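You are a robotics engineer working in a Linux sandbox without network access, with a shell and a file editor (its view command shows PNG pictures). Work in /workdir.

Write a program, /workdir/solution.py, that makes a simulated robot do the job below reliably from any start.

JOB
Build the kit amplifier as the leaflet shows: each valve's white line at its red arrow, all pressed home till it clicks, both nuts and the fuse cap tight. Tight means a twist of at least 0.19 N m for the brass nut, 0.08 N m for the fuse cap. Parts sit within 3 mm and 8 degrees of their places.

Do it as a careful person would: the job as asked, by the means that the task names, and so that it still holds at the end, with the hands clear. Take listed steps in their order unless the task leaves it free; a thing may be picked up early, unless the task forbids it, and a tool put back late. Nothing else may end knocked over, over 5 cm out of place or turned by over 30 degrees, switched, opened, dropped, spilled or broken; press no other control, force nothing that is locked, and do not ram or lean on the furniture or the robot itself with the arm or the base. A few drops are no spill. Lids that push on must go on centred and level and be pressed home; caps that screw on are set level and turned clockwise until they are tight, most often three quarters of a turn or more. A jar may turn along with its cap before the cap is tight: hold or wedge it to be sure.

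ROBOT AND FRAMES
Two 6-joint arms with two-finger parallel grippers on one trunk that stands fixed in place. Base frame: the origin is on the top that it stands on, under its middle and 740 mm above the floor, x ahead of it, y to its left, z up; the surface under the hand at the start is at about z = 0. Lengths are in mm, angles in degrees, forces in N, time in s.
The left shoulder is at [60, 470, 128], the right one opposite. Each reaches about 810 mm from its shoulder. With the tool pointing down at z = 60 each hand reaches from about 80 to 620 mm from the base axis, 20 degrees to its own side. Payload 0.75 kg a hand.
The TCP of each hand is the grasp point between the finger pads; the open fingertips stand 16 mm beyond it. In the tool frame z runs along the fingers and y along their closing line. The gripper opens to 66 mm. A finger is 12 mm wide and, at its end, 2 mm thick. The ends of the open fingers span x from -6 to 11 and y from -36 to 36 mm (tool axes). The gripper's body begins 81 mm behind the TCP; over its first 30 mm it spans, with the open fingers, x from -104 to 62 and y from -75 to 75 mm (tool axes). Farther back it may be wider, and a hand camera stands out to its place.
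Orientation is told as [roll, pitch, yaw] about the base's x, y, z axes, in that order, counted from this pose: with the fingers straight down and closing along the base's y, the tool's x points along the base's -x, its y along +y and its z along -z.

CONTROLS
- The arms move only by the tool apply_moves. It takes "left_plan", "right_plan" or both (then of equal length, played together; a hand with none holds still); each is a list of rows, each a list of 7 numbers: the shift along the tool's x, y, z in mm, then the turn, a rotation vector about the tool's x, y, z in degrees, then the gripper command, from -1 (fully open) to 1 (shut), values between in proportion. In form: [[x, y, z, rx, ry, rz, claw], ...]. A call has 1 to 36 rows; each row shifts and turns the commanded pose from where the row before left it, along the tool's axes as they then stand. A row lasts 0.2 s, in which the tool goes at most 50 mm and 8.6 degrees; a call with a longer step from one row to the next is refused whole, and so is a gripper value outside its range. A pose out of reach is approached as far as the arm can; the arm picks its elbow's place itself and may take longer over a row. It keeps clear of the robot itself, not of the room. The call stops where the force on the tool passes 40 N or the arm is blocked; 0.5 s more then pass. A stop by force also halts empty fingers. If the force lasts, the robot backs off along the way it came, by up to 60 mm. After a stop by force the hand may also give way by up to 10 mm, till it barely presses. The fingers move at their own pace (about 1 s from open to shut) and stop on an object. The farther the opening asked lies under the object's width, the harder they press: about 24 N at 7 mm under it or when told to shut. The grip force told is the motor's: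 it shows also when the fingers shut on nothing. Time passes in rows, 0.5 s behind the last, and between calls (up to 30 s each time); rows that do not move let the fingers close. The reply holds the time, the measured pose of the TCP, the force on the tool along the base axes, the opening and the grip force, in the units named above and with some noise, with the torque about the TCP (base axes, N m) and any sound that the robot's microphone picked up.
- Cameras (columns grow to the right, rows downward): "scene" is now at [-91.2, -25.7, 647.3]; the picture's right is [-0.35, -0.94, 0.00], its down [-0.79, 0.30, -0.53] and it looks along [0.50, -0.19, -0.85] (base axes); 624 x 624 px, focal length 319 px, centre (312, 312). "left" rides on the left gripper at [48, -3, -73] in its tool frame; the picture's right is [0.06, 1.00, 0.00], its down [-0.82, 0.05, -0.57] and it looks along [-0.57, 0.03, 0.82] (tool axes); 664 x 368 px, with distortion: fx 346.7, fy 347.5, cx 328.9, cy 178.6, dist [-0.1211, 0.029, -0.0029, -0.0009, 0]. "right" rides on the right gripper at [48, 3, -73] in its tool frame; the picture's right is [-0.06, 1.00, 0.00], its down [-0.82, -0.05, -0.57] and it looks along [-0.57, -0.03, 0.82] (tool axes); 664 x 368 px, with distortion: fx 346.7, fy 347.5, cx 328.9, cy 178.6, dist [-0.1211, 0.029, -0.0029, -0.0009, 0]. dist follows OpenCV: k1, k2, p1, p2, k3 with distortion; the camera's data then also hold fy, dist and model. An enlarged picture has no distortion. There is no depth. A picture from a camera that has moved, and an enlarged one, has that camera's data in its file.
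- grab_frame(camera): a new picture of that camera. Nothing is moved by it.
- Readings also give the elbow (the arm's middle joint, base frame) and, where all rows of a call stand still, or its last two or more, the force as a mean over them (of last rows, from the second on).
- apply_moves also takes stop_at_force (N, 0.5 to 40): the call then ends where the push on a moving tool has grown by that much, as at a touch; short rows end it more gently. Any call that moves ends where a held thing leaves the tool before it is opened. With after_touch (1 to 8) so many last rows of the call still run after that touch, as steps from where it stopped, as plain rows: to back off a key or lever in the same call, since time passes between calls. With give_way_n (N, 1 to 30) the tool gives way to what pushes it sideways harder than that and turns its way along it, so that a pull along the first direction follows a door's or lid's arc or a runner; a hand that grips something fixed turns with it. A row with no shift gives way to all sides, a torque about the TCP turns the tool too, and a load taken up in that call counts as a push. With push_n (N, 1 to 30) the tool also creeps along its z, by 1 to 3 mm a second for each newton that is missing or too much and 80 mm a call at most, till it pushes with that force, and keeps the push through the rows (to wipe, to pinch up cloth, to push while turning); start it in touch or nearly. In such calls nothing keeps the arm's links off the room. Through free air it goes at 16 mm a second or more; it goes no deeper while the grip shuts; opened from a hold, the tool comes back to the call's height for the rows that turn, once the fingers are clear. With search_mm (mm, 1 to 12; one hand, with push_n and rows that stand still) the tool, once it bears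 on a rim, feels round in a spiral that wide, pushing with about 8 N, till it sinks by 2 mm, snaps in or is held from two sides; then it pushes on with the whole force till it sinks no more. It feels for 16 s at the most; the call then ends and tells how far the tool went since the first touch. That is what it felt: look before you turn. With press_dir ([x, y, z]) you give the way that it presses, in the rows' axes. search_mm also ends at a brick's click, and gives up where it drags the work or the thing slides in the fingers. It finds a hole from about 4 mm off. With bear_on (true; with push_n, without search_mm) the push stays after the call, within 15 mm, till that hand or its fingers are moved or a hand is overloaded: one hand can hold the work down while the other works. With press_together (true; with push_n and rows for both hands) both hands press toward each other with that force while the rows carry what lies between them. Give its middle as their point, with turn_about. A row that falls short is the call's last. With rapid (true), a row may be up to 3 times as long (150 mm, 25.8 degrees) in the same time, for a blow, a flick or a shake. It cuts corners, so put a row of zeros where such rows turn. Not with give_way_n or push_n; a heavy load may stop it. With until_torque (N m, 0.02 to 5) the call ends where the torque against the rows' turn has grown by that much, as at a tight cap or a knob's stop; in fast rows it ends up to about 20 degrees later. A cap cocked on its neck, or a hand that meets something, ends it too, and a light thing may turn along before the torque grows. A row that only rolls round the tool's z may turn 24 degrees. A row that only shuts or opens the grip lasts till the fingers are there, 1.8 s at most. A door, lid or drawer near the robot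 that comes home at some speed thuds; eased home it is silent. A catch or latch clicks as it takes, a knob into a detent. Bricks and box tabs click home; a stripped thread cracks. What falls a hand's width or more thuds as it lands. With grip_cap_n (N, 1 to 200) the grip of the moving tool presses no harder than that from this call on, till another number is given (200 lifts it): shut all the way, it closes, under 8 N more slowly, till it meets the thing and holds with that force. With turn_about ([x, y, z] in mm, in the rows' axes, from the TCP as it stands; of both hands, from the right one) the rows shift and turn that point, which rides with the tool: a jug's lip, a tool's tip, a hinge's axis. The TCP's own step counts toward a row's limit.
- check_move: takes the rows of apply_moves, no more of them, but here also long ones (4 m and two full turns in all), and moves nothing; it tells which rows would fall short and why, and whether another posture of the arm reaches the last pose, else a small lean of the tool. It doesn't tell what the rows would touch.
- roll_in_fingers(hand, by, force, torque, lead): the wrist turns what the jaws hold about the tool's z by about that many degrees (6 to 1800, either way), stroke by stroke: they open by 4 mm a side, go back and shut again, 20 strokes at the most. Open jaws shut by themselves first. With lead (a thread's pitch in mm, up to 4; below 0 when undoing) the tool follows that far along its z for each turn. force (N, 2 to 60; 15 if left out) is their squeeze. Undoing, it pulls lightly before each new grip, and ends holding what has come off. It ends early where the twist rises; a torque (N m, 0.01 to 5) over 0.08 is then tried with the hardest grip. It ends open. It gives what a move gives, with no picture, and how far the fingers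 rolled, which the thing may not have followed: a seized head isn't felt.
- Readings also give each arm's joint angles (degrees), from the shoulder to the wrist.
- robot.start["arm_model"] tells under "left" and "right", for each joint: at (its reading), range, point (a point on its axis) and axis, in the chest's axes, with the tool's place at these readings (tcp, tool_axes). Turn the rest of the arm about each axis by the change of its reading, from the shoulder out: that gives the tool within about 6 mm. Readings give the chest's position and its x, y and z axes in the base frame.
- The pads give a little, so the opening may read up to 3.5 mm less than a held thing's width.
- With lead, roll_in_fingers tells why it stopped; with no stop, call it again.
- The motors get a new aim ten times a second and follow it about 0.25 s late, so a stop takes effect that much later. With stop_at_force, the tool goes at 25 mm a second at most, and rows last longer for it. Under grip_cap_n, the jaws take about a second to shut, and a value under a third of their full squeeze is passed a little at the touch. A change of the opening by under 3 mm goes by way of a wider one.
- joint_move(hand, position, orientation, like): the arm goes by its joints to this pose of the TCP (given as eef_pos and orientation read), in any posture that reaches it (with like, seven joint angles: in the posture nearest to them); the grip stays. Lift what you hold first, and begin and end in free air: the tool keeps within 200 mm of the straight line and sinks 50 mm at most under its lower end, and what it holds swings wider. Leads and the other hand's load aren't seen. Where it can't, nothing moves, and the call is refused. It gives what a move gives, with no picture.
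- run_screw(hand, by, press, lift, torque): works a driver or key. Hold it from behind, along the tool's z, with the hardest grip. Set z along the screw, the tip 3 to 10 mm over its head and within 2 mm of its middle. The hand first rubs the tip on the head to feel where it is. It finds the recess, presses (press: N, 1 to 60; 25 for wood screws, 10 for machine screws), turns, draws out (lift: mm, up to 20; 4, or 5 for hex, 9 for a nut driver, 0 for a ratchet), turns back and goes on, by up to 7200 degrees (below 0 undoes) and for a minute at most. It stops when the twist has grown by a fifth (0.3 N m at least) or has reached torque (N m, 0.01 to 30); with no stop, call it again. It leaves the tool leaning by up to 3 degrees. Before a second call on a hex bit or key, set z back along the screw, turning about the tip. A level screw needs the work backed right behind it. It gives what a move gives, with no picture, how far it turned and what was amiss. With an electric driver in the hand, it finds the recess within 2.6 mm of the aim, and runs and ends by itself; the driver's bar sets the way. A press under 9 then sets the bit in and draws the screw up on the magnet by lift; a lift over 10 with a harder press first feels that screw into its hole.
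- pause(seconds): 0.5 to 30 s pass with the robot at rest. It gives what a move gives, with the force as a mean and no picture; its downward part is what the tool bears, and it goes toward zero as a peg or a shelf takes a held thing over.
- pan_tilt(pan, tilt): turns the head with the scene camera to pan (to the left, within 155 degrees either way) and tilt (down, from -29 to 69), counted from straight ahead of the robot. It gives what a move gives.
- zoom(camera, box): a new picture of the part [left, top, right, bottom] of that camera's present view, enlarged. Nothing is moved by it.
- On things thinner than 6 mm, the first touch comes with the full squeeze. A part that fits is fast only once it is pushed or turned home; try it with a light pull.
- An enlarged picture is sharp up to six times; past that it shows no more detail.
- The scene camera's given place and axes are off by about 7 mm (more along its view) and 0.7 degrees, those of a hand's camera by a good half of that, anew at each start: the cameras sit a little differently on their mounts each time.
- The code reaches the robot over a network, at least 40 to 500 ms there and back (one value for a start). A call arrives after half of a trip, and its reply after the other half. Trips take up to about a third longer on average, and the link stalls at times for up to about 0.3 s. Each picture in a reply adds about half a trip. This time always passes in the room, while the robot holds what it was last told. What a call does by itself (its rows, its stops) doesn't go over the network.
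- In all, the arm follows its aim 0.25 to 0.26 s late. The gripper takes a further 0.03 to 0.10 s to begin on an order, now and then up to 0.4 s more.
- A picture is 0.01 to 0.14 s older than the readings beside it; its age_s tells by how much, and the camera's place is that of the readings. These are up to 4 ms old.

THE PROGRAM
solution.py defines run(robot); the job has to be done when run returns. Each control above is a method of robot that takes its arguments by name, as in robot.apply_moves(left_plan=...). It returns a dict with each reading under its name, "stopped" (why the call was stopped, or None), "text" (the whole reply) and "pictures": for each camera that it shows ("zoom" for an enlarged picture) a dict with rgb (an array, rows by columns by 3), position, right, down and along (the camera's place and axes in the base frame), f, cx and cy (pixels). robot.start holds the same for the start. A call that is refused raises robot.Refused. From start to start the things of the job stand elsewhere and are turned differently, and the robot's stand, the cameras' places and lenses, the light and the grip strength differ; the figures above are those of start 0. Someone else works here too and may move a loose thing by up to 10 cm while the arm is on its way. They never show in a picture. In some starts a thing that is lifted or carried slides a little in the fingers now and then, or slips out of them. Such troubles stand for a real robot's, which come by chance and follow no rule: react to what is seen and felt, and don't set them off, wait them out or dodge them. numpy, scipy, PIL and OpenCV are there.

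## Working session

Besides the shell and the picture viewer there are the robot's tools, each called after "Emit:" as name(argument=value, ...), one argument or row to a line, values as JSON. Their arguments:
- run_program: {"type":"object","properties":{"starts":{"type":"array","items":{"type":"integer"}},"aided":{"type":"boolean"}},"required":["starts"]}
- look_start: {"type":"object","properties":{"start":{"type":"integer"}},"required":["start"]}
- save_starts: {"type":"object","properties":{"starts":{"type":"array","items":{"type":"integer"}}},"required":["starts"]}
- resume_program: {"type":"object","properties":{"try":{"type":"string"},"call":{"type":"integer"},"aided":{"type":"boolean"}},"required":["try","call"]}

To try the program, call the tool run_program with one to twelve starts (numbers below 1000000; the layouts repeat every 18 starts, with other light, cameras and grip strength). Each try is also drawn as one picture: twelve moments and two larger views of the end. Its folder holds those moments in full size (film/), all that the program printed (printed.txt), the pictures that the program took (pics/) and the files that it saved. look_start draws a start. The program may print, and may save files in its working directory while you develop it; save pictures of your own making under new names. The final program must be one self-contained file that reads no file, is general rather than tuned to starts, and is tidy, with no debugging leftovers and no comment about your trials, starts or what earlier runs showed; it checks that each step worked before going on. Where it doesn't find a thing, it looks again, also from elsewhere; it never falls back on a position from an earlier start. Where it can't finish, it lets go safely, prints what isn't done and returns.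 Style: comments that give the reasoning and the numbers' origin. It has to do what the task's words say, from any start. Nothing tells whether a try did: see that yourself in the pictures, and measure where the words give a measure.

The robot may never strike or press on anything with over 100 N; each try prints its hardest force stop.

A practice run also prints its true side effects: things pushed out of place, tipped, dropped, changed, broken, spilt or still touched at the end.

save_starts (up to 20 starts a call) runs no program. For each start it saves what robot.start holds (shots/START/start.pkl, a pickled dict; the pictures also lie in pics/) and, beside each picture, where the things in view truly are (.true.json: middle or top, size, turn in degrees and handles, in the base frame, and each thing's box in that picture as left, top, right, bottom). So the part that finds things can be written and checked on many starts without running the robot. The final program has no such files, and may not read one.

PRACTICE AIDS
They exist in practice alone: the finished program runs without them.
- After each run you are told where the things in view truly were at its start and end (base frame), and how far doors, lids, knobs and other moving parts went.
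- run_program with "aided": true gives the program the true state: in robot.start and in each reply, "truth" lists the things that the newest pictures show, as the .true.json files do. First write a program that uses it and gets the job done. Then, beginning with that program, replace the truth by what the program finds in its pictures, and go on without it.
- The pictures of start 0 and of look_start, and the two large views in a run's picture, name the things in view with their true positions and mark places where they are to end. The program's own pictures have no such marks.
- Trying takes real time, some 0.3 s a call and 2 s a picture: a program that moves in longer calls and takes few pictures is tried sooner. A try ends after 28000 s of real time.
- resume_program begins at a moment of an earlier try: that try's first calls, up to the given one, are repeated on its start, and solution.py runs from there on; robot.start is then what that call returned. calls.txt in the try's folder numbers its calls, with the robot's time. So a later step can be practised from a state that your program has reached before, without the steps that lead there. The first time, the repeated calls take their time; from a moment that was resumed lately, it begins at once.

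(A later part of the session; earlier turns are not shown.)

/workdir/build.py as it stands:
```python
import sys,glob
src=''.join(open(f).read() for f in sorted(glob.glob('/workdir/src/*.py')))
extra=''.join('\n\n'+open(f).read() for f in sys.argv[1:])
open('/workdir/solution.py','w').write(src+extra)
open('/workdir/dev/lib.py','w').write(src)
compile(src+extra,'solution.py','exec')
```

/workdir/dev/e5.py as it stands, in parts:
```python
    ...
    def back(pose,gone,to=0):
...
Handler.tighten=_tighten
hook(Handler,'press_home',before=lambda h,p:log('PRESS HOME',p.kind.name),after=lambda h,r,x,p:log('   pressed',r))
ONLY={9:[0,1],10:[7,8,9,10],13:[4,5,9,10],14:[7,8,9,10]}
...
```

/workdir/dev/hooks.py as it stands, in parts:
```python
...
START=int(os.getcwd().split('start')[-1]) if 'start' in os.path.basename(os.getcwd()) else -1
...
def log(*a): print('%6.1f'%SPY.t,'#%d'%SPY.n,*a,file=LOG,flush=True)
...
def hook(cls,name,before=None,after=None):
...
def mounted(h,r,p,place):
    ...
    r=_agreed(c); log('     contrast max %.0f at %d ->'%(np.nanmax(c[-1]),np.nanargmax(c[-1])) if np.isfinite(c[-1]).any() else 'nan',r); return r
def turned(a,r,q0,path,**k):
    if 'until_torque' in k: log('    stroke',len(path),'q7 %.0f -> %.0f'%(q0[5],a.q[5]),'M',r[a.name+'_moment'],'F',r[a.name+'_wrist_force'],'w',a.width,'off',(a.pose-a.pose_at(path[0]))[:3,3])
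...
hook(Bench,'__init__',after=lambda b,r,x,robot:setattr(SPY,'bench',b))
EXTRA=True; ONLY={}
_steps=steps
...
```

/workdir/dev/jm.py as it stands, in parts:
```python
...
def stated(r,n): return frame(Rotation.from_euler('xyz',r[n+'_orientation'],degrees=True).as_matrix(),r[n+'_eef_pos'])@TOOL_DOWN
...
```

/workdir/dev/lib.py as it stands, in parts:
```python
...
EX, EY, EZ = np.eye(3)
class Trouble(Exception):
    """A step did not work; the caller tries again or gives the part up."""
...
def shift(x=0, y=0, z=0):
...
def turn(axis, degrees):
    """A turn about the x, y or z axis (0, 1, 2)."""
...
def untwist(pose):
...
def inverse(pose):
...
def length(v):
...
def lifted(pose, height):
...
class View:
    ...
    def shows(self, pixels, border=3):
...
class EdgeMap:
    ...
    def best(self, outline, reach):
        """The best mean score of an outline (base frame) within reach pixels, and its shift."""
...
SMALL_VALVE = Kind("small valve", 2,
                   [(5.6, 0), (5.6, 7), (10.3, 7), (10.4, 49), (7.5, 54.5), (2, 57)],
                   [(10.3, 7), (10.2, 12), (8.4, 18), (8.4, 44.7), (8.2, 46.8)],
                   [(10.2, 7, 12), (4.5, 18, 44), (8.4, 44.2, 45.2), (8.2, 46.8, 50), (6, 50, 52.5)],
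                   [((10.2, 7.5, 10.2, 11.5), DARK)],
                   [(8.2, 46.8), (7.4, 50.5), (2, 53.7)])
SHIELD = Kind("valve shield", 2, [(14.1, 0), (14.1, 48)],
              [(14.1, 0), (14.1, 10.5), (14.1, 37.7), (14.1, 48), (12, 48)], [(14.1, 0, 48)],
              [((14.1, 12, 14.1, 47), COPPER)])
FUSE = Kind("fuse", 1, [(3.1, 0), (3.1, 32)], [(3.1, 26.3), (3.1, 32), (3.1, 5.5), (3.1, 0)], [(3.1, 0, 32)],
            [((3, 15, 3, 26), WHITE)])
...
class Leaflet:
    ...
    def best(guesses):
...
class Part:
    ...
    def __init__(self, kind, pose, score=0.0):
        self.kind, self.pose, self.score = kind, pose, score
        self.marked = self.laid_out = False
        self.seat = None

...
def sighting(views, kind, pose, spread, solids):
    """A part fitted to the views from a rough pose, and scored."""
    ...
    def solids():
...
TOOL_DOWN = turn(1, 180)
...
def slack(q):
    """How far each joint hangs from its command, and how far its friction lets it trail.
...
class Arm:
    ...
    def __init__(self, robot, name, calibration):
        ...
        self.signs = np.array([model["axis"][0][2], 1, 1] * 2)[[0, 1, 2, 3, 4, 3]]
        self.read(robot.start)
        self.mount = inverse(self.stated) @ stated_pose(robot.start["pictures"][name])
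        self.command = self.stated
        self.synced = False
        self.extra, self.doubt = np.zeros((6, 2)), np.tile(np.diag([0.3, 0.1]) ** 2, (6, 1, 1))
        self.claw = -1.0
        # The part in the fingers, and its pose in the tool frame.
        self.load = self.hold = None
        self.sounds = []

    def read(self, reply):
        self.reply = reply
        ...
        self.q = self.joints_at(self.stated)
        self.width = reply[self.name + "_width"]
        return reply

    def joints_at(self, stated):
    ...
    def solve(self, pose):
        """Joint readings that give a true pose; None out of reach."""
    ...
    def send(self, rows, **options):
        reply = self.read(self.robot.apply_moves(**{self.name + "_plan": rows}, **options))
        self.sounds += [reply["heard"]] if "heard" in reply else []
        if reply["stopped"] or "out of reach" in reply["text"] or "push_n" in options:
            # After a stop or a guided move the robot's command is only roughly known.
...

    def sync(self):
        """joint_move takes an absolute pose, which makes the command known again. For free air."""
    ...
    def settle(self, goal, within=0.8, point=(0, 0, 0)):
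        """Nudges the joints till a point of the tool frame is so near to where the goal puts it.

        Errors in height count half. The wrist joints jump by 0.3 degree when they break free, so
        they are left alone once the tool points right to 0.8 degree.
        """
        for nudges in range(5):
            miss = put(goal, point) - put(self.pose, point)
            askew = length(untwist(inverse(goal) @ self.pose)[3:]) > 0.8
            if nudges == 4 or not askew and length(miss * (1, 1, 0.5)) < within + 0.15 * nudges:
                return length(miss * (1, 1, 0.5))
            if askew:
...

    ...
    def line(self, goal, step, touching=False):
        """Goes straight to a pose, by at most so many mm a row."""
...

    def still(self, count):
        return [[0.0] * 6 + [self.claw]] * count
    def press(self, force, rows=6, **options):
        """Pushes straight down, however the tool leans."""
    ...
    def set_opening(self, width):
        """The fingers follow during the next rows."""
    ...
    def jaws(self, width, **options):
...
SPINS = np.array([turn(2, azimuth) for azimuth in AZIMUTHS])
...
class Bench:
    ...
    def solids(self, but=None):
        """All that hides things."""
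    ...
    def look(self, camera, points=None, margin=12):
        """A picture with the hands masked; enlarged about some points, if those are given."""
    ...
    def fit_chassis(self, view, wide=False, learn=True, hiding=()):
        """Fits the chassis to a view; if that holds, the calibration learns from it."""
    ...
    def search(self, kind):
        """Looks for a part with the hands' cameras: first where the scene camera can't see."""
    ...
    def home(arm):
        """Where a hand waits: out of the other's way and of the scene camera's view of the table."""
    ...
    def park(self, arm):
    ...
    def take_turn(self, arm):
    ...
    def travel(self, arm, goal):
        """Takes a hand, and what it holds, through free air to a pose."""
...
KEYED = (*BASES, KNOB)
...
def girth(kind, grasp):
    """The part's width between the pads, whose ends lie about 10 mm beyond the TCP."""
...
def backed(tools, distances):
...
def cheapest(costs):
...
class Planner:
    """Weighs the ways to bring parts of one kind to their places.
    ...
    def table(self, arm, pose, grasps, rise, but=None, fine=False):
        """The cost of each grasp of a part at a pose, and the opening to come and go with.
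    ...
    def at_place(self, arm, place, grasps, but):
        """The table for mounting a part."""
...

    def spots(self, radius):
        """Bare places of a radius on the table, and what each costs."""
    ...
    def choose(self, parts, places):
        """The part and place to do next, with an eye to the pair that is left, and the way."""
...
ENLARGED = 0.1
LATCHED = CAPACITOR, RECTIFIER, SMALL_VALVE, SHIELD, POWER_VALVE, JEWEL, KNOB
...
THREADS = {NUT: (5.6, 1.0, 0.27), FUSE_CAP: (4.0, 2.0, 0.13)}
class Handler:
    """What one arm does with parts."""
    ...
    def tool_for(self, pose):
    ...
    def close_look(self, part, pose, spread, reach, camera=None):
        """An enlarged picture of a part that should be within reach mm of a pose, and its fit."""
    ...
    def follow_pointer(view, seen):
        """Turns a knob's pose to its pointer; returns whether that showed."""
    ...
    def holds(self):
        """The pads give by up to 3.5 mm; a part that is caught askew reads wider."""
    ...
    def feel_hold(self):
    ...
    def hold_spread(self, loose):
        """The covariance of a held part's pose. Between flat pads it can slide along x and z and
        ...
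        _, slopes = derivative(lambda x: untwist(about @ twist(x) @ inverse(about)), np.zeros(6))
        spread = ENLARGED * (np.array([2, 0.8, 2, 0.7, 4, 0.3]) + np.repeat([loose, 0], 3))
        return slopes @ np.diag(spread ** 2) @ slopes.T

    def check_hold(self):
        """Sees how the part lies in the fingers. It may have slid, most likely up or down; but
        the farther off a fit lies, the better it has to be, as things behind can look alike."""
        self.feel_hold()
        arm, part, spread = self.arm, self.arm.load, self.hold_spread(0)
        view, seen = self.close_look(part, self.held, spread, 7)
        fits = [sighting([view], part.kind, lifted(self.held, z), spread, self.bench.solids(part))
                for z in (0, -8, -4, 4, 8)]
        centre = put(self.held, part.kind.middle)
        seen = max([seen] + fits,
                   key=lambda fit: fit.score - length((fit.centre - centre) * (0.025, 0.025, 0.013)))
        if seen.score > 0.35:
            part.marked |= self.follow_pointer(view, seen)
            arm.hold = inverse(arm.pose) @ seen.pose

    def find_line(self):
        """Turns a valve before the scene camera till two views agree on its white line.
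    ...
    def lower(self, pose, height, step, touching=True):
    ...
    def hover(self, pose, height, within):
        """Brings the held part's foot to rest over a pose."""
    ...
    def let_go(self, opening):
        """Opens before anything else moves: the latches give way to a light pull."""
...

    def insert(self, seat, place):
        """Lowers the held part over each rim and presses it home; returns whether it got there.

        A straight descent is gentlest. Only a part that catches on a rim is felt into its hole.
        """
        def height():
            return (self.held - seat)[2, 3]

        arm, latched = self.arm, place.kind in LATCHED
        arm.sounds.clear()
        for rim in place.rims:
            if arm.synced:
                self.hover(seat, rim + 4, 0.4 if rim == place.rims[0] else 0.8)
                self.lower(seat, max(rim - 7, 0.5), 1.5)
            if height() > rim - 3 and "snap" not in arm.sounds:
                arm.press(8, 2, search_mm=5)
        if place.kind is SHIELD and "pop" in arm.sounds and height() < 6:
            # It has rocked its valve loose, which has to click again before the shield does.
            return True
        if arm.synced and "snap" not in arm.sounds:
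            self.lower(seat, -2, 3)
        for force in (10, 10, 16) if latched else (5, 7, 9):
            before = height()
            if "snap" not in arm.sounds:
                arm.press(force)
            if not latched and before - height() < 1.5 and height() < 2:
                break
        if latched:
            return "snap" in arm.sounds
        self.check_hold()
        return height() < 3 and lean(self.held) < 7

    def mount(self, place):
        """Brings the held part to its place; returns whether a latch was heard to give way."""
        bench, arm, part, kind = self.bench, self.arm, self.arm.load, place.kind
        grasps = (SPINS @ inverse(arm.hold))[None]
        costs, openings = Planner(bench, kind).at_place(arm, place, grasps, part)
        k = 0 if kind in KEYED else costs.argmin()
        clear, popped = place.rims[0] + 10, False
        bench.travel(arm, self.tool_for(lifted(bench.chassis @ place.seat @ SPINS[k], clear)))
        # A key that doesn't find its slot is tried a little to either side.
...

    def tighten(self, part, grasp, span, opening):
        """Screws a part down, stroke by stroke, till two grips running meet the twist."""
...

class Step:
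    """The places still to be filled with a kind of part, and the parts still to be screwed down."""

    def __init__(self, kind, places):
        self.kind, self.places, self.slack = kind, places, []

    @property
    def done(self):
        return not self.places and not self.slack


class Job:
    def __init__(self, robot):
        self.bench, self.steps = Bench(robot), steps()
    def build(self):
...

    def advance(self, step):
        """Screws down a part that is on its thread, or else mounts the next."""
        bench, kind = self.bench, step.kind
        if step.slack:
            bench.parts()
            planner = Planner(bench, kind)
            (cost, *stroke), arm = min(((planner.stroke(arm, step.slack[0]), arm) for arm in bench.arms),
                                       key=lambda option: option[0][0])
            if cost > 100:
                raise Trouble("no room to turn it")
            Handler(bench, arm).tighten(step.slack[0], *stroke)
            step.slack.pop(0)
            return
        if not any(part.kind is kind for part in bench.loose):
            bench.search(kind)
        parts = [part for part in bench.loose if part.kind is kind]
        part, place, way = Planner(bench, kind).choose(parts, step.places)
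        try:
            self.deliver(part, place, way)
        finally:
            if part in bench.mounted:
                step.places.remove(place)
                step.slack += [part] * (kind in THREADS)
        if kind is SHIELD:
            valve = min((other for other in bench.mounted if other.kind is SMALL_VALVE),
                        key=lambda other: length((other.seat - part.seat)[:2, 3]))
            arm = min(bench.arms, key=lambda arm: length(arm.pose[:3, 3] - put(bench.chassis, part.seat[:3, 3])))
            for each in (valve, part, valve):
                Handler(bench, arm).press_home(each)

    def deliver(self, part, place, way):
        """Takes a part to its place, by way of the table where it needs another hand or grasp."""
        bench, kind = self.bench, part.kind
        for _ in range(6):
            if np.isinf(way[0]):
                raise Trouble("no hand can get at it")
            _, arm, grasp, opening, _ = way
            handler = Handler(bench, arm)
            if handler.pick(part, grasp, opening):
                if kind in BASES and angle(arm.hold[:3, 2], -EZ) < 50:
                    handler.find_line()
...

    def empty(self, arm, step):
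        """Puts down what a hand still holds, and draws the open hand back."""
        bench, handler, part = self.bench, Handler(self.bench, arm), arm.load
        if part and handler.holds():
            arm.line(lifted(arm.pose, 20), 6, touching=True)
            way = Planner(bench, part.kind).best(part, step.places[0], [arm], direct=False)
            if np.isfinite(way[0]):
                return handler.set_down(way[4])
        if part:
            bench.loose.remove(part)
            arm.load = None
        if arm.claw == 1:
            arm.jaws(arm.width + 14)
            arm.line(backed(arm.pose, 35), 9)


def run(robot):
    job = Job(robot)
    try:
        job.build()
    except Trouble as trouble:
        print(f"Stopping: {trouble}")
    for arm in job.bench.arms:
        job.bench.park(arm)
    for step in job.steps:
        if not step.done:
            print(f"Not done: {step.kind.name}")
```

```bash
cd /workdir
cat > tmp/ed.py <<'E'
def sub(p,a,b):
    s=open(p).read(); assert s.count(a)==1,(p,a,s.count(a)); open(p,'w').write(s.replace(a,b))
def span(p,a,b,new):
    s=open(p).read(); i=s.index(a); j=s.index(b,i) if b else len(s); open(p,'w').write(s[:i]+new+s[j:])
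G,ED,CH,P,FU,FI,A,R,B,PL,H,J=['/workdir/src/%s.py'%n for n in '10_geometry 20_edges 30_chassis 35_parts 37_furniture 38_finding 40_arm 50_room 60_bench 70_plan 75_handling 80_job'.split()]
E
python3 - <<'E'
exec(open('/workdir/tmp/ed.py').read())
# arm
sub(A,'''        self.synced = False
        self.extra''','''        self.synced = False
        self.extra''')
sub(A,'''        self.read(robot.start)
        self.mount''','''        self.sounds = []
        self.read(robot.start)
        self.mount''')
sub(A,'''        self.load = self.hold = None
        self.sounds = []
''','''        self.load = self.hold = None
''')
sub(A,'''        self.width = reply[self.name + "_width"]
''','''        self.width = reply[self.name + "_width"]
        self.sounds += [reply["heard"]] if "heard" in reply else []
''')
sub(A,'''        self.sounds += [reply["heard"]] if "heard" in reply else []
        if reply["stopped"] or "out of reach"''','''        if reply["stopped"] or "out of reach"''')
sub(A,'''        for nudges in range(5):''','''        for nudges in range(8):''')
sub(A,'''            if nudges == 4 or not askew and length(miss * (1, 1, 0.5)) < within + 0.15 * nudges:
                return length(miss * (1, 1, 0.5))''','''            if nudges == 7 or not askew and length(miss * (1, 1, 0.4)) < within + 0.15 * nudges:
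                return''')
sub(A,'''        Errors in height count half. The wrist joints jump by 0.3 degree when they break free, so
        they are left alone once the tool points right to 0.8 degree.''','''        Errors in height count less. The wrist joints jump by 0.3 degree when they break free, so
        they are left alone once the tool points right to 0.8 degree, and each try asks for less.''')
sub(A,'''    def still(self, count):''','''    def rise(self, height):
        """Lifts the command straight up from wherever a push has left it."""
        rows = int(height / 4) + 1
        self.command = lifted(self.command, height)
        return self.send([[*map(float, height / rows * self.stated[2, :3]), 0.0, 0.0, 0.0, self.claw]] * rows)

    def still(self, count):''')
# parts
sub(FI,'''        self.marked = self.laid_out = False
        self.seat = None''','''        self.marked = self.laid_out = self.clicked = False
        self.place = self.seat = None''')
span(H,'    def check_hold','    def find_line','''    def check_hold(self):
        """Sees how the part lies in the fingers: it may have slid. Things behind it can look
        alike, so the farther off a fit lies, the better it has to be. The fuse hardly shows."""
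        self.feel_hold()
        arm, part, spread = self.arm, self.arm.load, self.hold_spread(0)
        if part.kind is FUSE and part.upright:
            return
        view, seen = self.close_look(part, self.held, spread, 7)
        unmoved = sighting([view], part.kind, self.held, spread, self.bench.solids(part))
        if seen.score - 0.025 * length(seen.centre - unmoved.centre) < unmoved.score:
            seen = unmoved
        if seen.score > 0.35:
            part.marked |= self.follow_pointer(view, seen)
            arm.hold = inverse(arm.pose) @ seen.pose

''')
sub(H,'np.array([2, 0.8, 2, 0.7, 4, 0.3])','np.array([2, 0.8, 1.5, 0.7, 4, 0.3])')
span(H,'    def insert','    def tighten','''    def insert(self, seat, place):
        """Lowers the held part over each rim and presses it home; returns whether it got there.

        A straight descent is gentlest. Only a part that catches on a rim is felt into its hole.
        """
        def height():
            return (self.held - seat)[2, 3]

        def heard(sound):
            return sound in arm.sounds[first:]

        def feel_in():
            reply = arm.press(8, 2, search_mm=5)
            return "two sides" in (reply["stopped"] or "") and length((self.held - seat)[:2, 3]) < 4

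        arm, kind, first = self.arm, place.kind, len(self.arm.sounds)
        for rim in place.rims:
            if arm.synced:
                self.hover(seat, rim + 4, 0.5 if rim == place.rims[0] else 0.8)
                self.lower(seat, max(rim - 7, 0.5), 1.5)
            if height() > rim - 3 and not heard("snap") and not feel_in() and height() > rim - 3:
                return False
        if kind is SHIELD and heard("pop") and height() < 6:
            # It has rocked its valve loose, which has to click again before the shield does.
            return True
        if arm.synced and not heard("snap"):
            self.lower(seat, -2, 3)
        for _ in range(4):
            before = height()
            if heard("snap"):
                break
            arm.press(11 if kind in LATCHED else 6)
            if before - height() < 2:
                break
        if kind not in LATCHED:
            # A part that has slid in the fingers is home at another height: then its hole tells.
            return -2.5 < height() < 2.5 or feel_in() and height() < 8
        if not heard("snap"):
            feel_in()
        if not heard("snap"):
            arm.press(16)
        arm.load.clicked = heard("snap")
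        return arm.load.clicked

    def mount(self, place):
        bench, arm, part, kind = self.bench, self.arm, self.arm.load, place.kind
        grasps = (SPINS @ inverse(arm.hold))[None]
        costs, openings = Planner(bench, kind).at_place(arm, place, grasps, part)
        k = 0 if kind in KEYED else costs.argmin()
        clear = place.rims[0] + 10
        bench.travel(arm, self.tool_for(lifted(bench.chassis @ place.seat @ SPINS[k], clear)))
        # A key that doesn't find its slot is tried a little to either side.
        for aside in (0, 0, 6, -6):
            self.check_hold()
            seat = self.sight_chassis() @ place.seat @ SPINS[k] @ turn(2, aside)
            if self.insert(seat, place):
                break
            self.lower(seat, clear, 5)
            arm.sync()
            if not self.holds():
                # It may have stayed behind because it was on its thread after all.
                break
        else:
            raise Trouble(f"the {kind.name} does not go home")
        self.let_go(max(openings[0, k], girth(kind, inverse(arm.hold)) + 5))
        self.confirm(part, place)

    def confirm(self, part, place):
        """Counts a part that was let go as mounted if it is seen to stand at its place."""
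        bench = self.bench
        part.pose = bench.chassis @ place.seat
        bench.fit_chassis(bench.look(self.arm.name), hiding=[part.solid])
        spread = ENLARGED * np.array([1.5, 1.5, 1.5, 4, 4, 0.1])
        _, seen = self.close_look(part, bench.chassis @ place.seat, spread, 4)
        bench.loose.remove(part)
        if seen.score < 0.3 and not part.clicked:
            raise Trouble(f"the {part.kind.name} is not at its place")
        part.place, part.seat = place, place.seat
        bench.mounted.append(part)

    def press_home(self, part, grasp):
        """Presses on a mounted part with the fingertips: on a shield's rim, else on its middle.
        Returns how far above its seat it then is."""
        bench, arm, first = self.bench, self.arm, len(self.arm.sounds)
        bench.take_turn(arm)
        bench.travel(arm, lifted(bench.chassis @ part.seat @ grasp, 18))
        tool = self.sight_chassis() @ part.seat @ grasp
        arm.set_opening(24.5 if part.kind is SHIELD else 1)
        arm.line(lifted(tool, 14), 1.2)
        arm.settle(lifted(tool, 14), 0.6)
        arm.line(lifted(tool, -1), 2.5, touching=True)
        arm.press(10)
        height = (arm.pose - tool)[2, 3]
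        arm.rise(24)
        part.clicked |= "snap" in arm.sounds[first:]
        return height

''')
sub(PL,'''    def spots(self, radius):''','''    def prod(self, arm, part):
        """For pressing on a part's top with the fingertips: (cost, tool pose in its frame)."""
        grasps = SPINS @ np.array([shift(z=self.kind.height) @ turn(1, tilt) @ TOOL_DOWN @ shift(z=-16)
                                   for tilt in (0, 12, -12, 25, -25)])[:, None]
        tools = part.pose @ grasps
        costs = (self.table(arm, part.pose, grasps, 18, part, fine=True)[0]
                 + length(tools - arm.pose)[..., :3].sum(-1) / 300 + 0.2 * (1 - tools[..., :3, 0] @ arm.pose[:3, 0]))
        return costs.min(), grasps[cheapest(costs)]

    def spots(self, radius):''')
span(J,'class Step','class Job','''class Step:
    """The places still to be filled with a kind of part, and the mounted parts that are still to
    be screwed down or pressed home."""

    def __init__(self, kind, places):
        self.kind, self.places, self.slack = kind, places, []

    @property
    def done(self):
        return not self.places and not self.slack


''')
span(J,'    def advance','    def deliver','''    def advance(self, step):
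        """Makes a mounted part fast, or else mounts the next."""
        bench, kind = self.bench, step.kind
        if step.slack:
            self.make_fast(step.slack[0], step)
            step.slack.pop(0)
        else:
            if not any(part.kind is kind for part in bench.loose):
                bench.search(kind)
            parts = [part for part in bench.loose if part.kind is kind]
            part, place, way = Planner(bench, kind).choose(parts, step.places)
            self.deliver(part, place, way)
            step.places.remove(place)
            # A shield can rock its valve loose unheard, since only a call's last sound is told.
            covered = [other for other in bench.mounted if other.kind is SMALL_VALVE
                       and kind is SHIELD and length((other.seat - part.seat)[:2, 3]) < 1]
            if kind in THREADS or kind in LATCHED and not part.clicked:
                step.slack += covered + [part]
            step.slack += covered
        for arm in bench.arms:
            if "pop" in arm.sounds and not step.slack:
                step.slack += [part for part in bench.parts() if part.kind in LATCHED and part.kind is not SHIELD
                               and part in bench.mounted and length((part.pose - arm.pose)[:2, 3]) < 85]
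            arm.sounds.clear()

    def make_fast(self, part, step):
        """Screws a mounted part down or presses it home, with the hand that does so best."""
        bench = self.bench
        bench.parts()
        planner = Planner(bench, part.kind)
        plan = planner.stroke if part.kind in THREADS else planner.prod
        (cost, *how), arm = min(((plan(arm, part), arm) for arm in bench.arms), key=lambda way: way[0][0])
        if cost > 100:
            raise Trouble(f"no hand can get at the {part.kind.name}")
        if part.kind in THREADS:
            return Handler(bench, arm).tighten(part, *how)
        height = Handler(bench, arm).press_home(part, *how)
        if not part.clicked and (height > 3 or part.kind in KEYED):
            # It stands on a rim, or its key is turned: it has to be put in anew.
            bench.mounted.remove(part)
            bench.loose.append(part)
            step.places.append(part.place)
            part.pose, part.marked = lifted(part.pose, height), False

''')
span(J,'    def empty',None,'''    def empty(self, arm, step):
        """Puts down what a hand still holds, and draws the open hand back."""
        bench, handler, part = self.bench, Handler(self.bench, arm), arm.load
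        if part and handler.holds():
            arm.rise(20)
            place = (step.places or [part.place])[0]
            way = Planner(bench, part.kind).best(part, place, [arm], direct=False)
            if np.isfinite(way[0]):
                return handler.set_down(way[4])
        if part:
            bench.loose.remove(part)
            arm.load = None
        if arm.claw == 1:
            arm.jaws(arm.width + 14)
            arm.line(backed(arm.pose, 35), 9)


def run(robot):
    job = Job(robot)
    try:
        job.build()
    except Trouble as trouble:
        print(f"Stopping: {trouble}")
    for arm in job.bench.arms:
        job.bench.park(arm)
    for step in job.steps:
        if not step.done:
            print(f"Not done: {step.kind.name}")
''')
sub('/workdir/dev/hooks.py',"def turned(","hook(Handler,'press_home',before=lambda h,p,g:log('PRESS HOME',p.kind.name,h.arm.name),after=lambda h,r,x,p,g:log('   pressed %.1f'%r,h.arm.sounds))\ndef turned(")
sub('/workdir/dev/hooks.py',"EXTRA=True","EXTRA=False")
span('/workdir/dev/e5.py',"hook(Handler,'press_home'","_steps2",'''ONLY={9:[0,1],13:[7,8],0:[0,1],6:[7,8]}
def probe(job):
    b=job.bench; rb=b.robot; a=b.arms[1]; a.sync(); out=[]
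    import re
    for r in (110,125,140,155,170,190,210):
      for pitch in (0,-20,-45,20):
        for yaw in range(-150,151,30):
            T0=shift(*a.shoulder[:2])@turn(2,30)@shift(r,0,10)@turn(1,pitch)@turn(2,yaw)@TOOL_DOWN
            if a.solve(T0) is None: continue
            T1=lifted(T0,150); st=untwist(inverse(a.command)@T1); d=T1[:3,:3].T@(-10*EZ)
            try: t=rb.check_move(right_plan=[[*map(float,st),-0.3]]+[[*map(float,d),0,0,0,-0.3]]*15)['text']
            except Exception as e: t=str(e)
            out.append((r,pitch,yaw,T0,t))
    pickle.dump(out,open('probe.pkl','wb'))
if START==4: Job.build=probe
''')
E
python3 build.py dev/hooks.py dev/e5.py; python3 - <<'E'
import glob,json
for s in (0,6,13,4,16,17,7,8,12):
    for f in glob.glob('/workdir/shots/%d/pics/*scene.true.json'%s):
        t=json.load(open(f)); t=t if isinstance(t,list) else t.get('things',t)
        print(s,[x['centre'] for x in t if x['name']=='fuse cap'])
E
```

```text
0 [[207.0, -534.0, 15.0]]
6 [[209.0, -486.0, 15.0]]
13 [[256.0, -397.0, 15.0]]
4 [[-9.0, -243.0, 15.0]]
16 [[273.0, -453.0, 15.0]]
17 [[259.0, -410.0, 15.0]]
7 [[217.0, -332.0, 15.0]]
8 [[156.0, -364.0, 15.0]]
12 [[179.0, -445.0, 15.0]]
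```

```bash
cd /workdir && sed -i 's/^ONLY={9:.*/ONLY={9:[0,1],13:[7,8],17:[7,8]}/' dev/e5.py && python3 build.py dev/hooks.py dev/e5.py
```

```text
(no output)
```

Emit:
run_program(
  starts=[9,13,17,4],
  aided=true,
)

```text
start 9: the program ran to its end; ended at 549 s after 271 calls; force stops 0; side effects: none; picture: runs/018_start9/film.png
truly, at the start (base frame, mm): amplifier chassis middle [310.0, -70.0, 54.0], turned -90.0 degrees; output transformer middle [37.0, 200.0, 22.0], turned -52.0 degrees; output transformer middle [170.0, -100.0, 22.0], turned -1.0 degrees; fuse middle [310.0, -421.0, 20.0], turned -90.0 degrees; brass nut middle [81.0, -3.0, 7.0], turned -164.0 degrees; brass nut middle [374.0, 163.0, 7.0], turned 66.0 degrees; plug-in capacitor middle [460.0, 50.0, 29.0], turned -106.0 degrees; plug-in capacitor middle [457.0, -164.0, 29.0], turned -48.0 degrees; rectifier valve middle [528.0, -367.0, 51.0], turned 145.0 degrees; small valve middle [310.0, -289.0, 37.0], turned -110.0 degrees; small valve middle [310.0, -355.0, 37.0], turned -60.0 degrees; valve shield middle [455.0, -286.0, 24.0], turned 53.0 degrees; valve shield middle [422.0, -504.0, 24.0], turned 82.0 degrees; power valve middle [357.0, -277.0, 48.0], turned 129.0 degrees; power valve middle [473.0, -471.0, 48.0], turned -9.0 degrees; fuse cap middle [197.0, -424.0, 15.0], turned 117.0 degrees
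truly, at the end (base frame, mm): amplifier chassis middle [310.0, -70.0, 54.0], turned -90.0 degrees; output transformer middle [37.0, 200.0, 22.0], turned -52.0 degrees; output transformer middle [369.0, -183.0, 72.0], turned -40.0 degrees; fuse middle [310.0, -421.0, 20.0], turned -90.0 degrees; brass nut middle [368.0, -183.0, 100.0], turned -85.0 degrees; brass nut middle [374.0, 163.0, 7.0], turned 66.0 degrees; plug-in capacitor middle [460.0, 50.0, 29.0], turned -106.0 degrees; plug-in capacitor middle [457.0, -164.0, 29.0], turned -48.0 degrees; rectifier valve middle [528.0, -367.0, 51.0], turned 145.0 degrees; small valve middle [310.0, -289.0, 37.0], turned -110.0 degrees; small valve middle [310.0, -355.0, 37.0], turned -60.0 degrees; valve shield middle [455.0, -286.0, 24.0], turned 53.0 degrees; valve shield middle [422.0, -504.0, 24.0], turned 82.0 degrees; power valve middle [357.0, -277.0, 48.0], turned 129.0 degrees; power valve middle [473.0, -471.0, 48.0], turned -9.0 degrees; fuse cap middle [197.0, -424.0, 15.0], turned 117.0 degrees
transformer: the transformer is not where it was seen
real 1149 cpu 39 sim 549 calls 271

start 13: the program ran to its end; ended at 506 s after 295 calls; force stops 0; side effects: none; picture: runs/018_start13/film.png
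truly, at the start (base frame, mm): amplifier chassis middle [297.0, -33.0, 54.0], turned -87.0 degrees; output transformer middle [445.0, 49.0, 22.0], turned -88.0 degrees; output transformer middle [263.0, 360.0, 22.0], turned 131.0 degrees; fuse middle [310.0, -371.0, 20.0], turned -90.0 degrees; brass nut middle [217.0, 183.0, 7.0], turned 82.0 degrees; brass nut middle [21.0, 191.0, 7.0], turned 67.0 degrees; plug-in capacitor middle [99.0, 13.0, 29.0], turned 29.0 degrees; plug-in capacitor middle [392.0, 246.0, 29.0], turned 142.0 degrees; rectifier valve middle [475.0, -280.0, 51.0], turned 38.0 degrees; small valve middle [310.0, -239.0, 37.0], turned -110.0 degrees; small valve middle [235.0, -317.0, 29.0], turned 117.0 degrees; valve shield middle [84.0, -205.0, 24.0], turned 20.0 degrees; valve shield middle [148.0, -119.0, 24.0], turned -60.0 degrees; power valve middle [457.0, -192.0, 48.0], turned -70.0 degrees; power valve middle [536.0, -384.0, 48.0], turned 126.0 degrees; fuse cap middle [256.0, -397.0, 15.0], turned -94.0 degrees
truly, at the end (base frame, mm): amplifier chassis middle [297.0, -33.0, 54.0], turned -87.0 degrees; output transformer middle [445.0, 49.0, 22.0], turned -88.0 degrees; output transformer middle [263.0, 360.0, 22.0], turned 131.0 degrees; brass nut middle [217.0, 183.0, 7.0], turned 82.0 degrees; brass nut middle [21.0, 191.0, 7.0], turned 67.0 degrees; plug-in capacitor middle [99.0, 13.0, 29.0], turned 29.0 degrees; plug-in capacitor middle [392.0, 246.0, 29.0], turned 142.0 degrees; rectifier valve middle [475.0, -280.0, 51.0], turned 38.0 degrees; small valve middle [310.0, -239.0, 37.0], turned -110.0 degrees; small valve middle [235.0, -317.0, 29.0], turned 117.0 degrees; valve shield middle [84.0, -205.0, 24.0],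 turned 20.0 degrees; valve shield middle [148.0, -119.0, 24.0], turned -60.0 degrees; power valve middle [457.0, -192.0, 48.0], turned -70.0 degrees; power valve middle [536.0, -384.0, 48.0], turned 126.0 degrees; fuse cap middle [235.0, -151.0, 75.0], turned -146.0 degrees; pointer knob middle [457.0, 297.0, 10.0], turned 89.0 degrees
real 1050 cpu 32 sim 505 calls 295

start 17: the program ran to its end; ended at 424 s after 254 calls; force stops 0; side effects: none; picture: runs/018_start17/film.png
truly, at the start (base frame, mm): amplifier chassis middle [296.0, -81.0, 54.0], turned 5.0 degrees; output transformer middle [257.0, 123.0, 22.0], turned 92.0 degrees; output transformer middle [419.0, 107.0, 22.0], turned 138.0 degrees; brass nut middle [113.0, 83.0, 7.0], turned 107.0 degrees; brass nut middle [190.0, 72.0, 7.0], turned -51.0 degrees; plug-in capacitor middle [245.0, 290.0, 29.0], turned -62.0 degrees; plug-in capacitor middle [330.0, 78.0, 29.0], turned -63.0 degrees; rectifier valve middle [434.0, -306.0, 51.0], turned 174.0 degrees; small valve middle [310.0, -239.0, 37.0], turned -110.0 degrees; small valve middle [310.0, -305.0, 37.0], turned -60.0 degrees; valve shield middle [167.0, -271.0, 24.0], turned -62.0 degrees; valve shield middle [259.0, -277.0, 24.0], turned 79.0 degrees; power valve middle [493.0, -344.0, 48.0], turned 7.0 degrees; power valve middle [355.0, -394.0, 48.0], turned 102.0 degrees; fuse cap middle [259.0, -410.0, 15.0], turned -80.0 degrees; pointer knob middle [437.0, 316.0, 10.0], turned 3.0 degrees
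truly, at the end (base frame, mm): amplifier chassis middle [296.0, -81.0, 54.0], turned 5.0 degrees; output transformer middle [257.0, 123.0, 22.0], turned 92.0 degrees; output transformer middle [419.0, 107.0, 22.0], turned 138.0 degrees; brass nut middle [113.0, 83.0, 7.0], turned 107.0 degrees; brass nut middle [190.0, 72.0, 7.0], turned -51.0 degrees; plug-in capacitor middle [245.0, 290.0, 29.0], turned -62.0 degrees; plug-in capacitor middle [330.0, 78.0, 29.0], turned -63.0 degrees; rectifier valve middle [434.0, -306.0, 51.0], turned 174.0 degrees; small valve middle [310.0, -239.0, 37.0], turned -110.0 degrees; small valve middle [310.0, -305.0, 37.0], turned -60.0 degrees; valve shield middle [167.0, -271.0, 24.0], turned -62.0 degrees; valve shield middle [259.0, -277.0, 24.0], turned 79.0 degrees; power valve middle [493.0, -344.0, 48.0], turned 7.0 degrees; power valve middle [355.0, -394.0, 48.0], turned 102.0 degrees; fuse cap middle [417.0, -138.0, 75.0], turned 118.0 degrees; pointer knob middle [437.0, 316.0, 10.0], turned 3.0 degrees
real 927 cpu 23 sim 424 calls 254

start 4: the program ran to its end; ended at 28 s after 191 calls; force stops 0; side effects: none; picture: runs/018_start4/film.png
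truly, at the start (base frame, mm): amplifier chassis middle [267.0, -21.0, 54.0], turned -87.0 degrees; output transformer middle [150.0, 235.0, 22.0], turned 34.0 degrees; output transformer middle [273.0, 344.0, 22.0], turned -172.0 degrees; brass nut middle [119.0, 55.0, 7.0], turned 57.0 degrees; brass nut middle [182.0, 322.0, 7.0], turned 150.0 degrees; plug-in capacitor middle [93.0, -94.0, 29.0], turned -128.0 degrees; plug-in capacitor middle [321.0, 193.0, 29.0], turned -64.0 degrees; rectifier valve middle [440.0, -292.0, 18.0], turned 91.0 degrees; small valve middle [260.0, -239.0, 37.0], turned -110.0 degrees; small valve middle [260.0, -305.0, 37.0], turned -60.0 degrees; valve shield middle [408.0, 9.0, 24.0], turned 56.0 degrees; valve shield middle [228.0, -448.0, 24.0], turned -38.0 degrees; power valve middle [345.0, -239.0, 53.0], turned -65.0 degrees; power valve middle [185.0, -347.0, 48.0], turned 69.0 degrees; fuse cap middle [-9.0, -243.0, 15.0], turned -33.0 degrees; pointer knob middle [335.0, 277.0, 10.0], turned 149.0 degrees
truly, at the end (base frame, mm): amplifier chassis middle [267.0, -21.0, 54.0], turned -87.0 degrees; output transformer middle [150.0, 235.0, 22.0], turned 34.0 degrees; output transformer middle [273.0, 344.0, 22.0], turned -172.0 degrees; brass nut middle [119.0, 55.0, 7.0], turned 57.0 degrees; brass nut middle [182.0, 322.0, 7.0], turned 150.0 degrees; plug-in capacitor middle [93.0, -94.0, 29.0], turned -128.0 degrees; plug-in capacitor middle [321.0, 193.0, 29.0], turned -64.0 degrees; rectifier valve middle [440.0, -292.0, 18.0], turned 91.0 degrees; small valve middle [260.0, -239.0, 37.0], turned -110.0 degrees; small valve middle [260.0, -305.0, 37.0], turned -60.0 degrees; valve shield middle [408.0, 9.0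, 24.0], turned 56.0 degrees; valve shield middle [228.0, -448.0, 24.0], turned -38.0 degrees; power valve middle [345.0, -239.0, 53.0], turned -65.0 degrees; power valve middle [185.0, -347.0, 48.0], turned 69.0 degrees; fuse cap middle [-9.0, -243.0, 15.0], turned -33.0 degrees; pointer knob middle [335.0, 277.0, 10.0], turned 149.0 degrees
Not done: transformer
Not done: brass nut
Not done: capacitor
Not done: rectifier valve
Not done: small valve
Not done: valve shield
Not done: power valve
Not done: fuse
Not done: fuse cap
Not done: lamp lens
Not done: pointer knob
real 117 cpu 0 sim 28 calls 191
```

```bash
cd /workdir; tail -n +15 runs/018_start9/log.txt | grep -v "chassis \(left\|right\|scene\) sup 0.[5-9]" | cut -c1-165 | sed -e 's/ F \[.*w / w /' -e 's/likeness.*//' | head -90
```

```text
  61.7 #39 PICK transformer right at [ 166.  -101.3   22. ] lean 0 tilt 0 open 66.0 score 0.83
  89.8 #41    look locate -0.31 moved(tool) [6. 9. 0.] turn 0.0 w 65.9 true-mine [-33.5 -64.9   0. ] yaw 1 tilt 0 z [0.0, 44.0]
  89.8 #42 RECOVER Trouble('the transformer is not where it was seen') ['build', 'advance', 'deliver', 'pick', 'locate']
  89.8 #42 SURVEY
  98.1 #53    missing [] racks 3 leaflets 2 fallen [] min score 0.61
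  98.1 #53 PICK transformer right at [ 135.9 -177.1   22. ] lean 0 tilt 0 open 66.0 score 0.72
 120.9 #55    look locate 0.74 moved(tool) [-0.3 -0.3 -0.1] turn 0.0 w 65.9 true-mine [-0.7  0.  -0. ] yaw 1 tilt 0 z [0.0, 44.0]
 134.2 #62 MOUNT transformer [113.  58.]
 138.4 #64    look check_hold 0.75 moved(tool) [ 1.   0.3 -0.7] turn 0.2 w 55.9 true-mine [-0.5  0.9 -0.7] yaw 1 tilt 0 z [116.0, 160.0]
 146.0 #69      hover(4) [-0.8  0.1 61.7  0.1 -0.1 -0.3] w 55.9 
 148.9 #70      lower 51 [ 1.  -0.3 50.  -0.2 -0.1 -0.5] w 55.9 
 153.8 #71      lower -2 [ 1.2 -0.9  0.9 -0.3 -0.  -0.5] w 55.9 
 155.9 #72      press 6  [ 1.2 -0.9  0.8 -0.3 -0.  -0.5] w 55.9 unsynced
 155.9 #72    inserted True [] tool lean 0
 160.5 #77    look confirm 0.69 moved(tool) [ 0.2 -0.4 -0.8] turn 0.0 w 66.1 true-mine [ 0.6 -0.  -0.9] yaw 50 tilt 0 z [50.0, 94.0]
 160.5 #77    mounted true-mine [ 1. -0. -0.] yaw 50 tilt 0 z [50.0, 94.0] 
 160.5 #77 PICK brass nut right at [77.9 -4.2  6.5] lean 0 tilt 12 open 43.0 score 0.79
 170.0 #79    look locate 0.66 moved(tool) [-1.4  0.4 -0.3] turn 0.0 w 43.0 true-mine [-0.8  0.3  0.5] yaw -164 tilt 0 z [0.0, 13.0]
 178.2 #83 MOUNT brass nut [113.  58.]
 184.5 #85    look check_hold 0.49 moved(tool) [ 0.1  0.6 -0.1] turn 0.4 w 24.7 true-mine [ 0.3  0.4 -0.8] yaw -165 tilt 1 z [117.0, 130.0]
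 187.7 #87      hover(1) [ 0.1  0.1 13.1  0.1  0.2  0.5] w 24.7 
 190.6 #88      lower 1 [-0.   0.5  2.6  0.1  0.1  0.4] w 24.9 
 192.3 #89      lower -2 [-1.6  0.6  0.8  0.1  0.2  0.1] w 23.5 
 194.4 #90      press 6  [-1.6  0.6  0.7 -0.   0.2  0.2] w 23.5 unsynced
 194.4 #90    inserted True [] tool lean 13
 199.0 #95    look confirm 0.75 moved(tool) [ 0.4  0.1 -0.2] turn 0.4 w 43.6 true-mine [-0.   0.4 -0.4] yaw 29 tilt 0 z [100.0, 113.0]
 199.0 #95    mounted true-mine [-0.   0.  -0.1] yaw 29 tilt 0 z [100.0, 113.0] 
 199.0 #95 TIGHTEN brass nut right span 270 open 43.0 tilt 0
 209.3 #100     grip q7 -103.2 M -0.03 w 24.5 g 33.6 off [-0.9 -0.5 -0.1] 
 210.8 #101       [apply_moves] stopped in row 3 (right hand): the torque grew by the amount asked
 210.8 #101     stroke 19 q7 -103 -> -100 M [-0.19, 0.16, -0.11] w 24.5 off [-0.5  0.8  0.7]
 210.8 #101     stroke gone 0 total 0 q7 -100.1 M 0.11 w 24.5 g 33.1 off [-0.8 -0.5 -0.3] 
 212.3 #103       step 0 q7 -98.8 M -0.11 w 24.5 g 32.4 off [-0.8 -0.5 -0.2] (-66.0, [100.0, 113.0], 0)
 214.4 #104       step 1 q7 -96.8 M -0.10 w 24.5 g 33.0 off [-0.8 -0.5 -0.3] 
 215.9 #105       step 2 q7 -94.6 M -0.09 w 24.5 g 32.8 off [-0.9 -0.5 -0.3] 
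 217.4 #107       step 3 q7 -92.5 M -0.12 w 24.5 g 33.0 off [-0.9 -0.5 -0.3] (-72.0, [100.0, 113.0], 0)
 219.5 #108       step 4 q7 -90.6 M -0.06 w 24.5 g 32.9 off [-0.9 -0.5 -0.3] 
 220.9 #109       step 5 q7 -88.8 M -0.13 w 24.5 g 32.9 off [-0.9 -0.5 -0.3] 
 222.4 #111       step 6 q7 -86.9 M -0.11 w 24.5 g 33.5 off [-0.9 -0.4 -0.3] (-78.0, [100.0, 113.0], 0)
 224.6 #112       step 7 q7 -84.9 M -0.10 w 24.5 g 33.1 off [-0.9 -0.5 -0.3] 
 226.0 #113       step 8 q7 -82.7 M -0.09 w 24.5 g 32.9 off [-0.9 -0.4 -0.3] 
 227.5 #115       step 9 q7 -80.7 M -0.08 w 24.5 g 32.6 off [-0.9 -0.5 -0.3] (-84.0, [100.0, 113.0], 0)
 229.6 #116       step 10 q7 -78.6 M -0.13 w 24.5 g 33.5 off [-0.9 -0.4 -0.3] 
 231.1 #117       step 11 q7 -76.6 M -0.07 w 24.5 g 33.2 off [-0.9 -0.4 -0.3] 
 232.6 #119       step 12 q7 -74.6 M -0.10 w 24.5 g 33.0 off [-0.9 -0.4 -0.3] (-90.0, [100.0, 113.0], 0)
 234.7 #120       step 13 q7 -72.7 M -0.06 w 24.5 g 32.7 off [-1.  -0.4 -0.3] 
 242.2 #125     grip q7 -103.2 M 0.05 w 24.6 g 33.1 off [-0.4  0.1  0.3] 
 253.4 #127     stroke 19 q7 -103 -> 167 M [0.11, -0.09, 0.12] w 24.6 off [-0.1  0.7  0.5]
 253.4 #127     stroke gone 270 total 270 q7 166.6 M -0.12 w 24.6 g 32.8 off [-0.7 -0.1 -0.5] 
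 270.1 #136     grip q7 -103.1 M 0.01 w 24.6 g 33.1 off [-0.6  0.  -1.4] 
 279.6 #138     stroke 19 q7 -103 -> 167 M [-0.13, 0.03, 0.11] w 24.6 off [-0.   0.7 -0.2]
 279.6 #138     stroke gone 270 total 540 q7 167.0 M -0.11 w 24.6 g 32.8 off [-0.6  0.1 -1.9] 
 288.6 #142     grip q7 -103.3 M 0.02 w 24.5 g 32.9 off [-0.6 -0.4 -0.8] 
 299.0 #144     stroke 19 q7 -103 -> 166 M [-0.12, -0.02, 0.15] w 24.5 off [-0.4  0.5  1. ]
 299.0 #144     stroke gone 270 total 810 q7 166.4 M -0.15 w 24.5 g 33.2 off [-0.5 -0.4 -1.5] 
 309.6 #149     grip q7 -103.1 M 0.03 w 24.1 g 32.9 off [-0.4  0.1 -1.1] 
 320.7 #151     stroke 19 q7 -103 -> 167 M [0.16, -0.21, 0.08] w 23.2 off [0.9 2.2 1.4]
 320.7 #151     stroke gone 270 total 1080 q7 166.5 M -0.08 w 23.2 g 32.9 off [-2.4  1.  -1.8] 
 335.8 #159     grip q7 -103.3 M 0.02 w 23.4 g 33.4 off [-0.3  0.1 -3.1] 
 351.0 #161     stroke 19 q7 -103 -> 166 M [-0.11, -0.05, 0.12] w 22.8 off [0.2 0.7 0.2]
 351.0 #161     stroke gone 270 total 1350 q7 166.4 M -0.12 w 22.8 g 33.8 off [-0.7  0.2 -3.8] 
 361.6 #166     grip q7 -103.2 M 0.01 w 23.1 g 32.3 off [-0.3  0.2 -3.5] 
 371.7 #168     stroke 19 q7 -103 -> 167 M [-0.13, 0.02, 0.03] w 23.1 off [-0.   1.1  0.6]
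 371.7 #168     stroke gone 270 total 1620 q7 167.0 M -0.03 w 23.1 g 33.2 off [-1.1 -0.  -4.2] 
 380.6 #172     grip q7 -103.0 M 0.00 w 23.1 g 33.0 off [ 0.   1.3 -4.5] 
 392.3 #174     stroke 19 q7 -103 -> 167 M [-0.14, 0.07, 0.11] w 23.1 off [0.6 1.6 0.3]
 392.3 #174     stroke gone 270 total 1890 q7 166.7 M -0.11 w 23.1 g 32.7 off [-1.7  0.7 -5.2] 
 404.2 #180     grip q7 -103.4 M 0.05 w 22.8 g 32.9 off [-0.4  0.2 -6.3] 
 405.9 #181       [apply_moves] stopped in row 3 (right hand): the torque grew by the amount asked
 405.9 #181     stroke 31 q7 -103 -> -100 M [-0.12, 0.08, -0.12] w 22.8 off [ 0.3  0.5 -0. ]
 405.9 #182     stroke gone 3 total 1893 q7 -100.2 M 0.12 w 22.8 g 33.3 off [-0.5  0.2 -6.3] (-168.0, [95.0, 108.0], 0)
 408.1 #184       step 0 q7 -98.9 M -0.10 w 22.8 g 32.8 off [-0.5  0.2 -6.3] (-169.0, [95.0, 108.0], 0)
 410.2 #185       step 1 q7 -96.7 M -0.13 w 22.8 g 32.9 off [-0.4  0.2 -6.3] 
 411.7 #186       step 2 q7 -95.1 M -0.12 w 22.8 g 32.3 off [-0.5  0.2 -6.3] 
 413.2 #188       step 3 q7 -93.0 M -0.09 w 22.8 g 32.3 off [-0.4  0.2 -6.3] (-175.0, [95.0, 108.0], 0)
 415.4 #189       step 4 q7 -91.1 M -0.10 w 22.8 g 32.9 off [-0.5  0.2 -6.3] 
 416.9 #190       step 5 q7 -88.8 M -0.09 w 22.8 g 33.0 off [-0.3  0.2 -6.3] 
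 418.4 #192       step 6 q7 -87.1 M -0.11 w 22.8 g 33.2 off [-0.4  0.2 -6.3] (179.0, [95.0, 108.0], 0)
 420.5 #193       step 7 q7 -85.1 M -0.09 w 22.8 g 32.9 off [-0.3  0.2 -6.3] 
 422.0 #194       step 8 q7 -83.1 M -0.09 w 22.8 g 32.9 off [-0.3  0.1 -6.3] 
 423.5 #196       step 9 q7 -81.1 M -0.07 w 22.8 g 32.8 off [-0.4  0.1 -6.3] (173.0, [95.0, 108.0], 0)
 425.7 #197       step 10 q7 -79.0 M -0.10 w 22.8 g 33.1 off [-0.3  0.1 -6.4] 
 427.2 #198       step 11 q7 -76.9 M -0.06 w 22.8 g 32.6 off [-0.4  0.2 -6.4] 
 428.6 #200       step 12 q7 -75.0 M -0.07 w 22.8 g 32.7 off [-0.4  0.1 -6.4] (167.0, [95.0, 108.0], 0)
 430.7 #201       step 13 q7 -73.0 M -0.11 w 22.8 g 33.1 off [-0.3  0.2 -6.4] 
 444.2 #210     grip q7 -103.0 M -0.03 w 24.5 g 33.1 off [-0.4  0.  -4.7] 
 452.1 #211     stroke 31 q7 -103 -> -13 M [-0.05, 0.15, 0.02] w 24.5 off [-0.4 -0.1  1.2]
 452.1 #212     stroke gone 90 total 1983 q7 -13.0 M -0.02 w 24.5 g 32.9 off [ 0.  -0.3 -5. ] (74.0, [94.0, 107.0], 0)
 461.2 #217     grip q7 -103.1 M -0.02 w 24.5 g 32.9 off [-0.8 -0.4 -4.9] 
 470.8 #218     stroke 31 q7 -103 -> -13 M [-0.07, -0.16, 0.14] w 24.5 off [-0.1  0.8  1.3]
```

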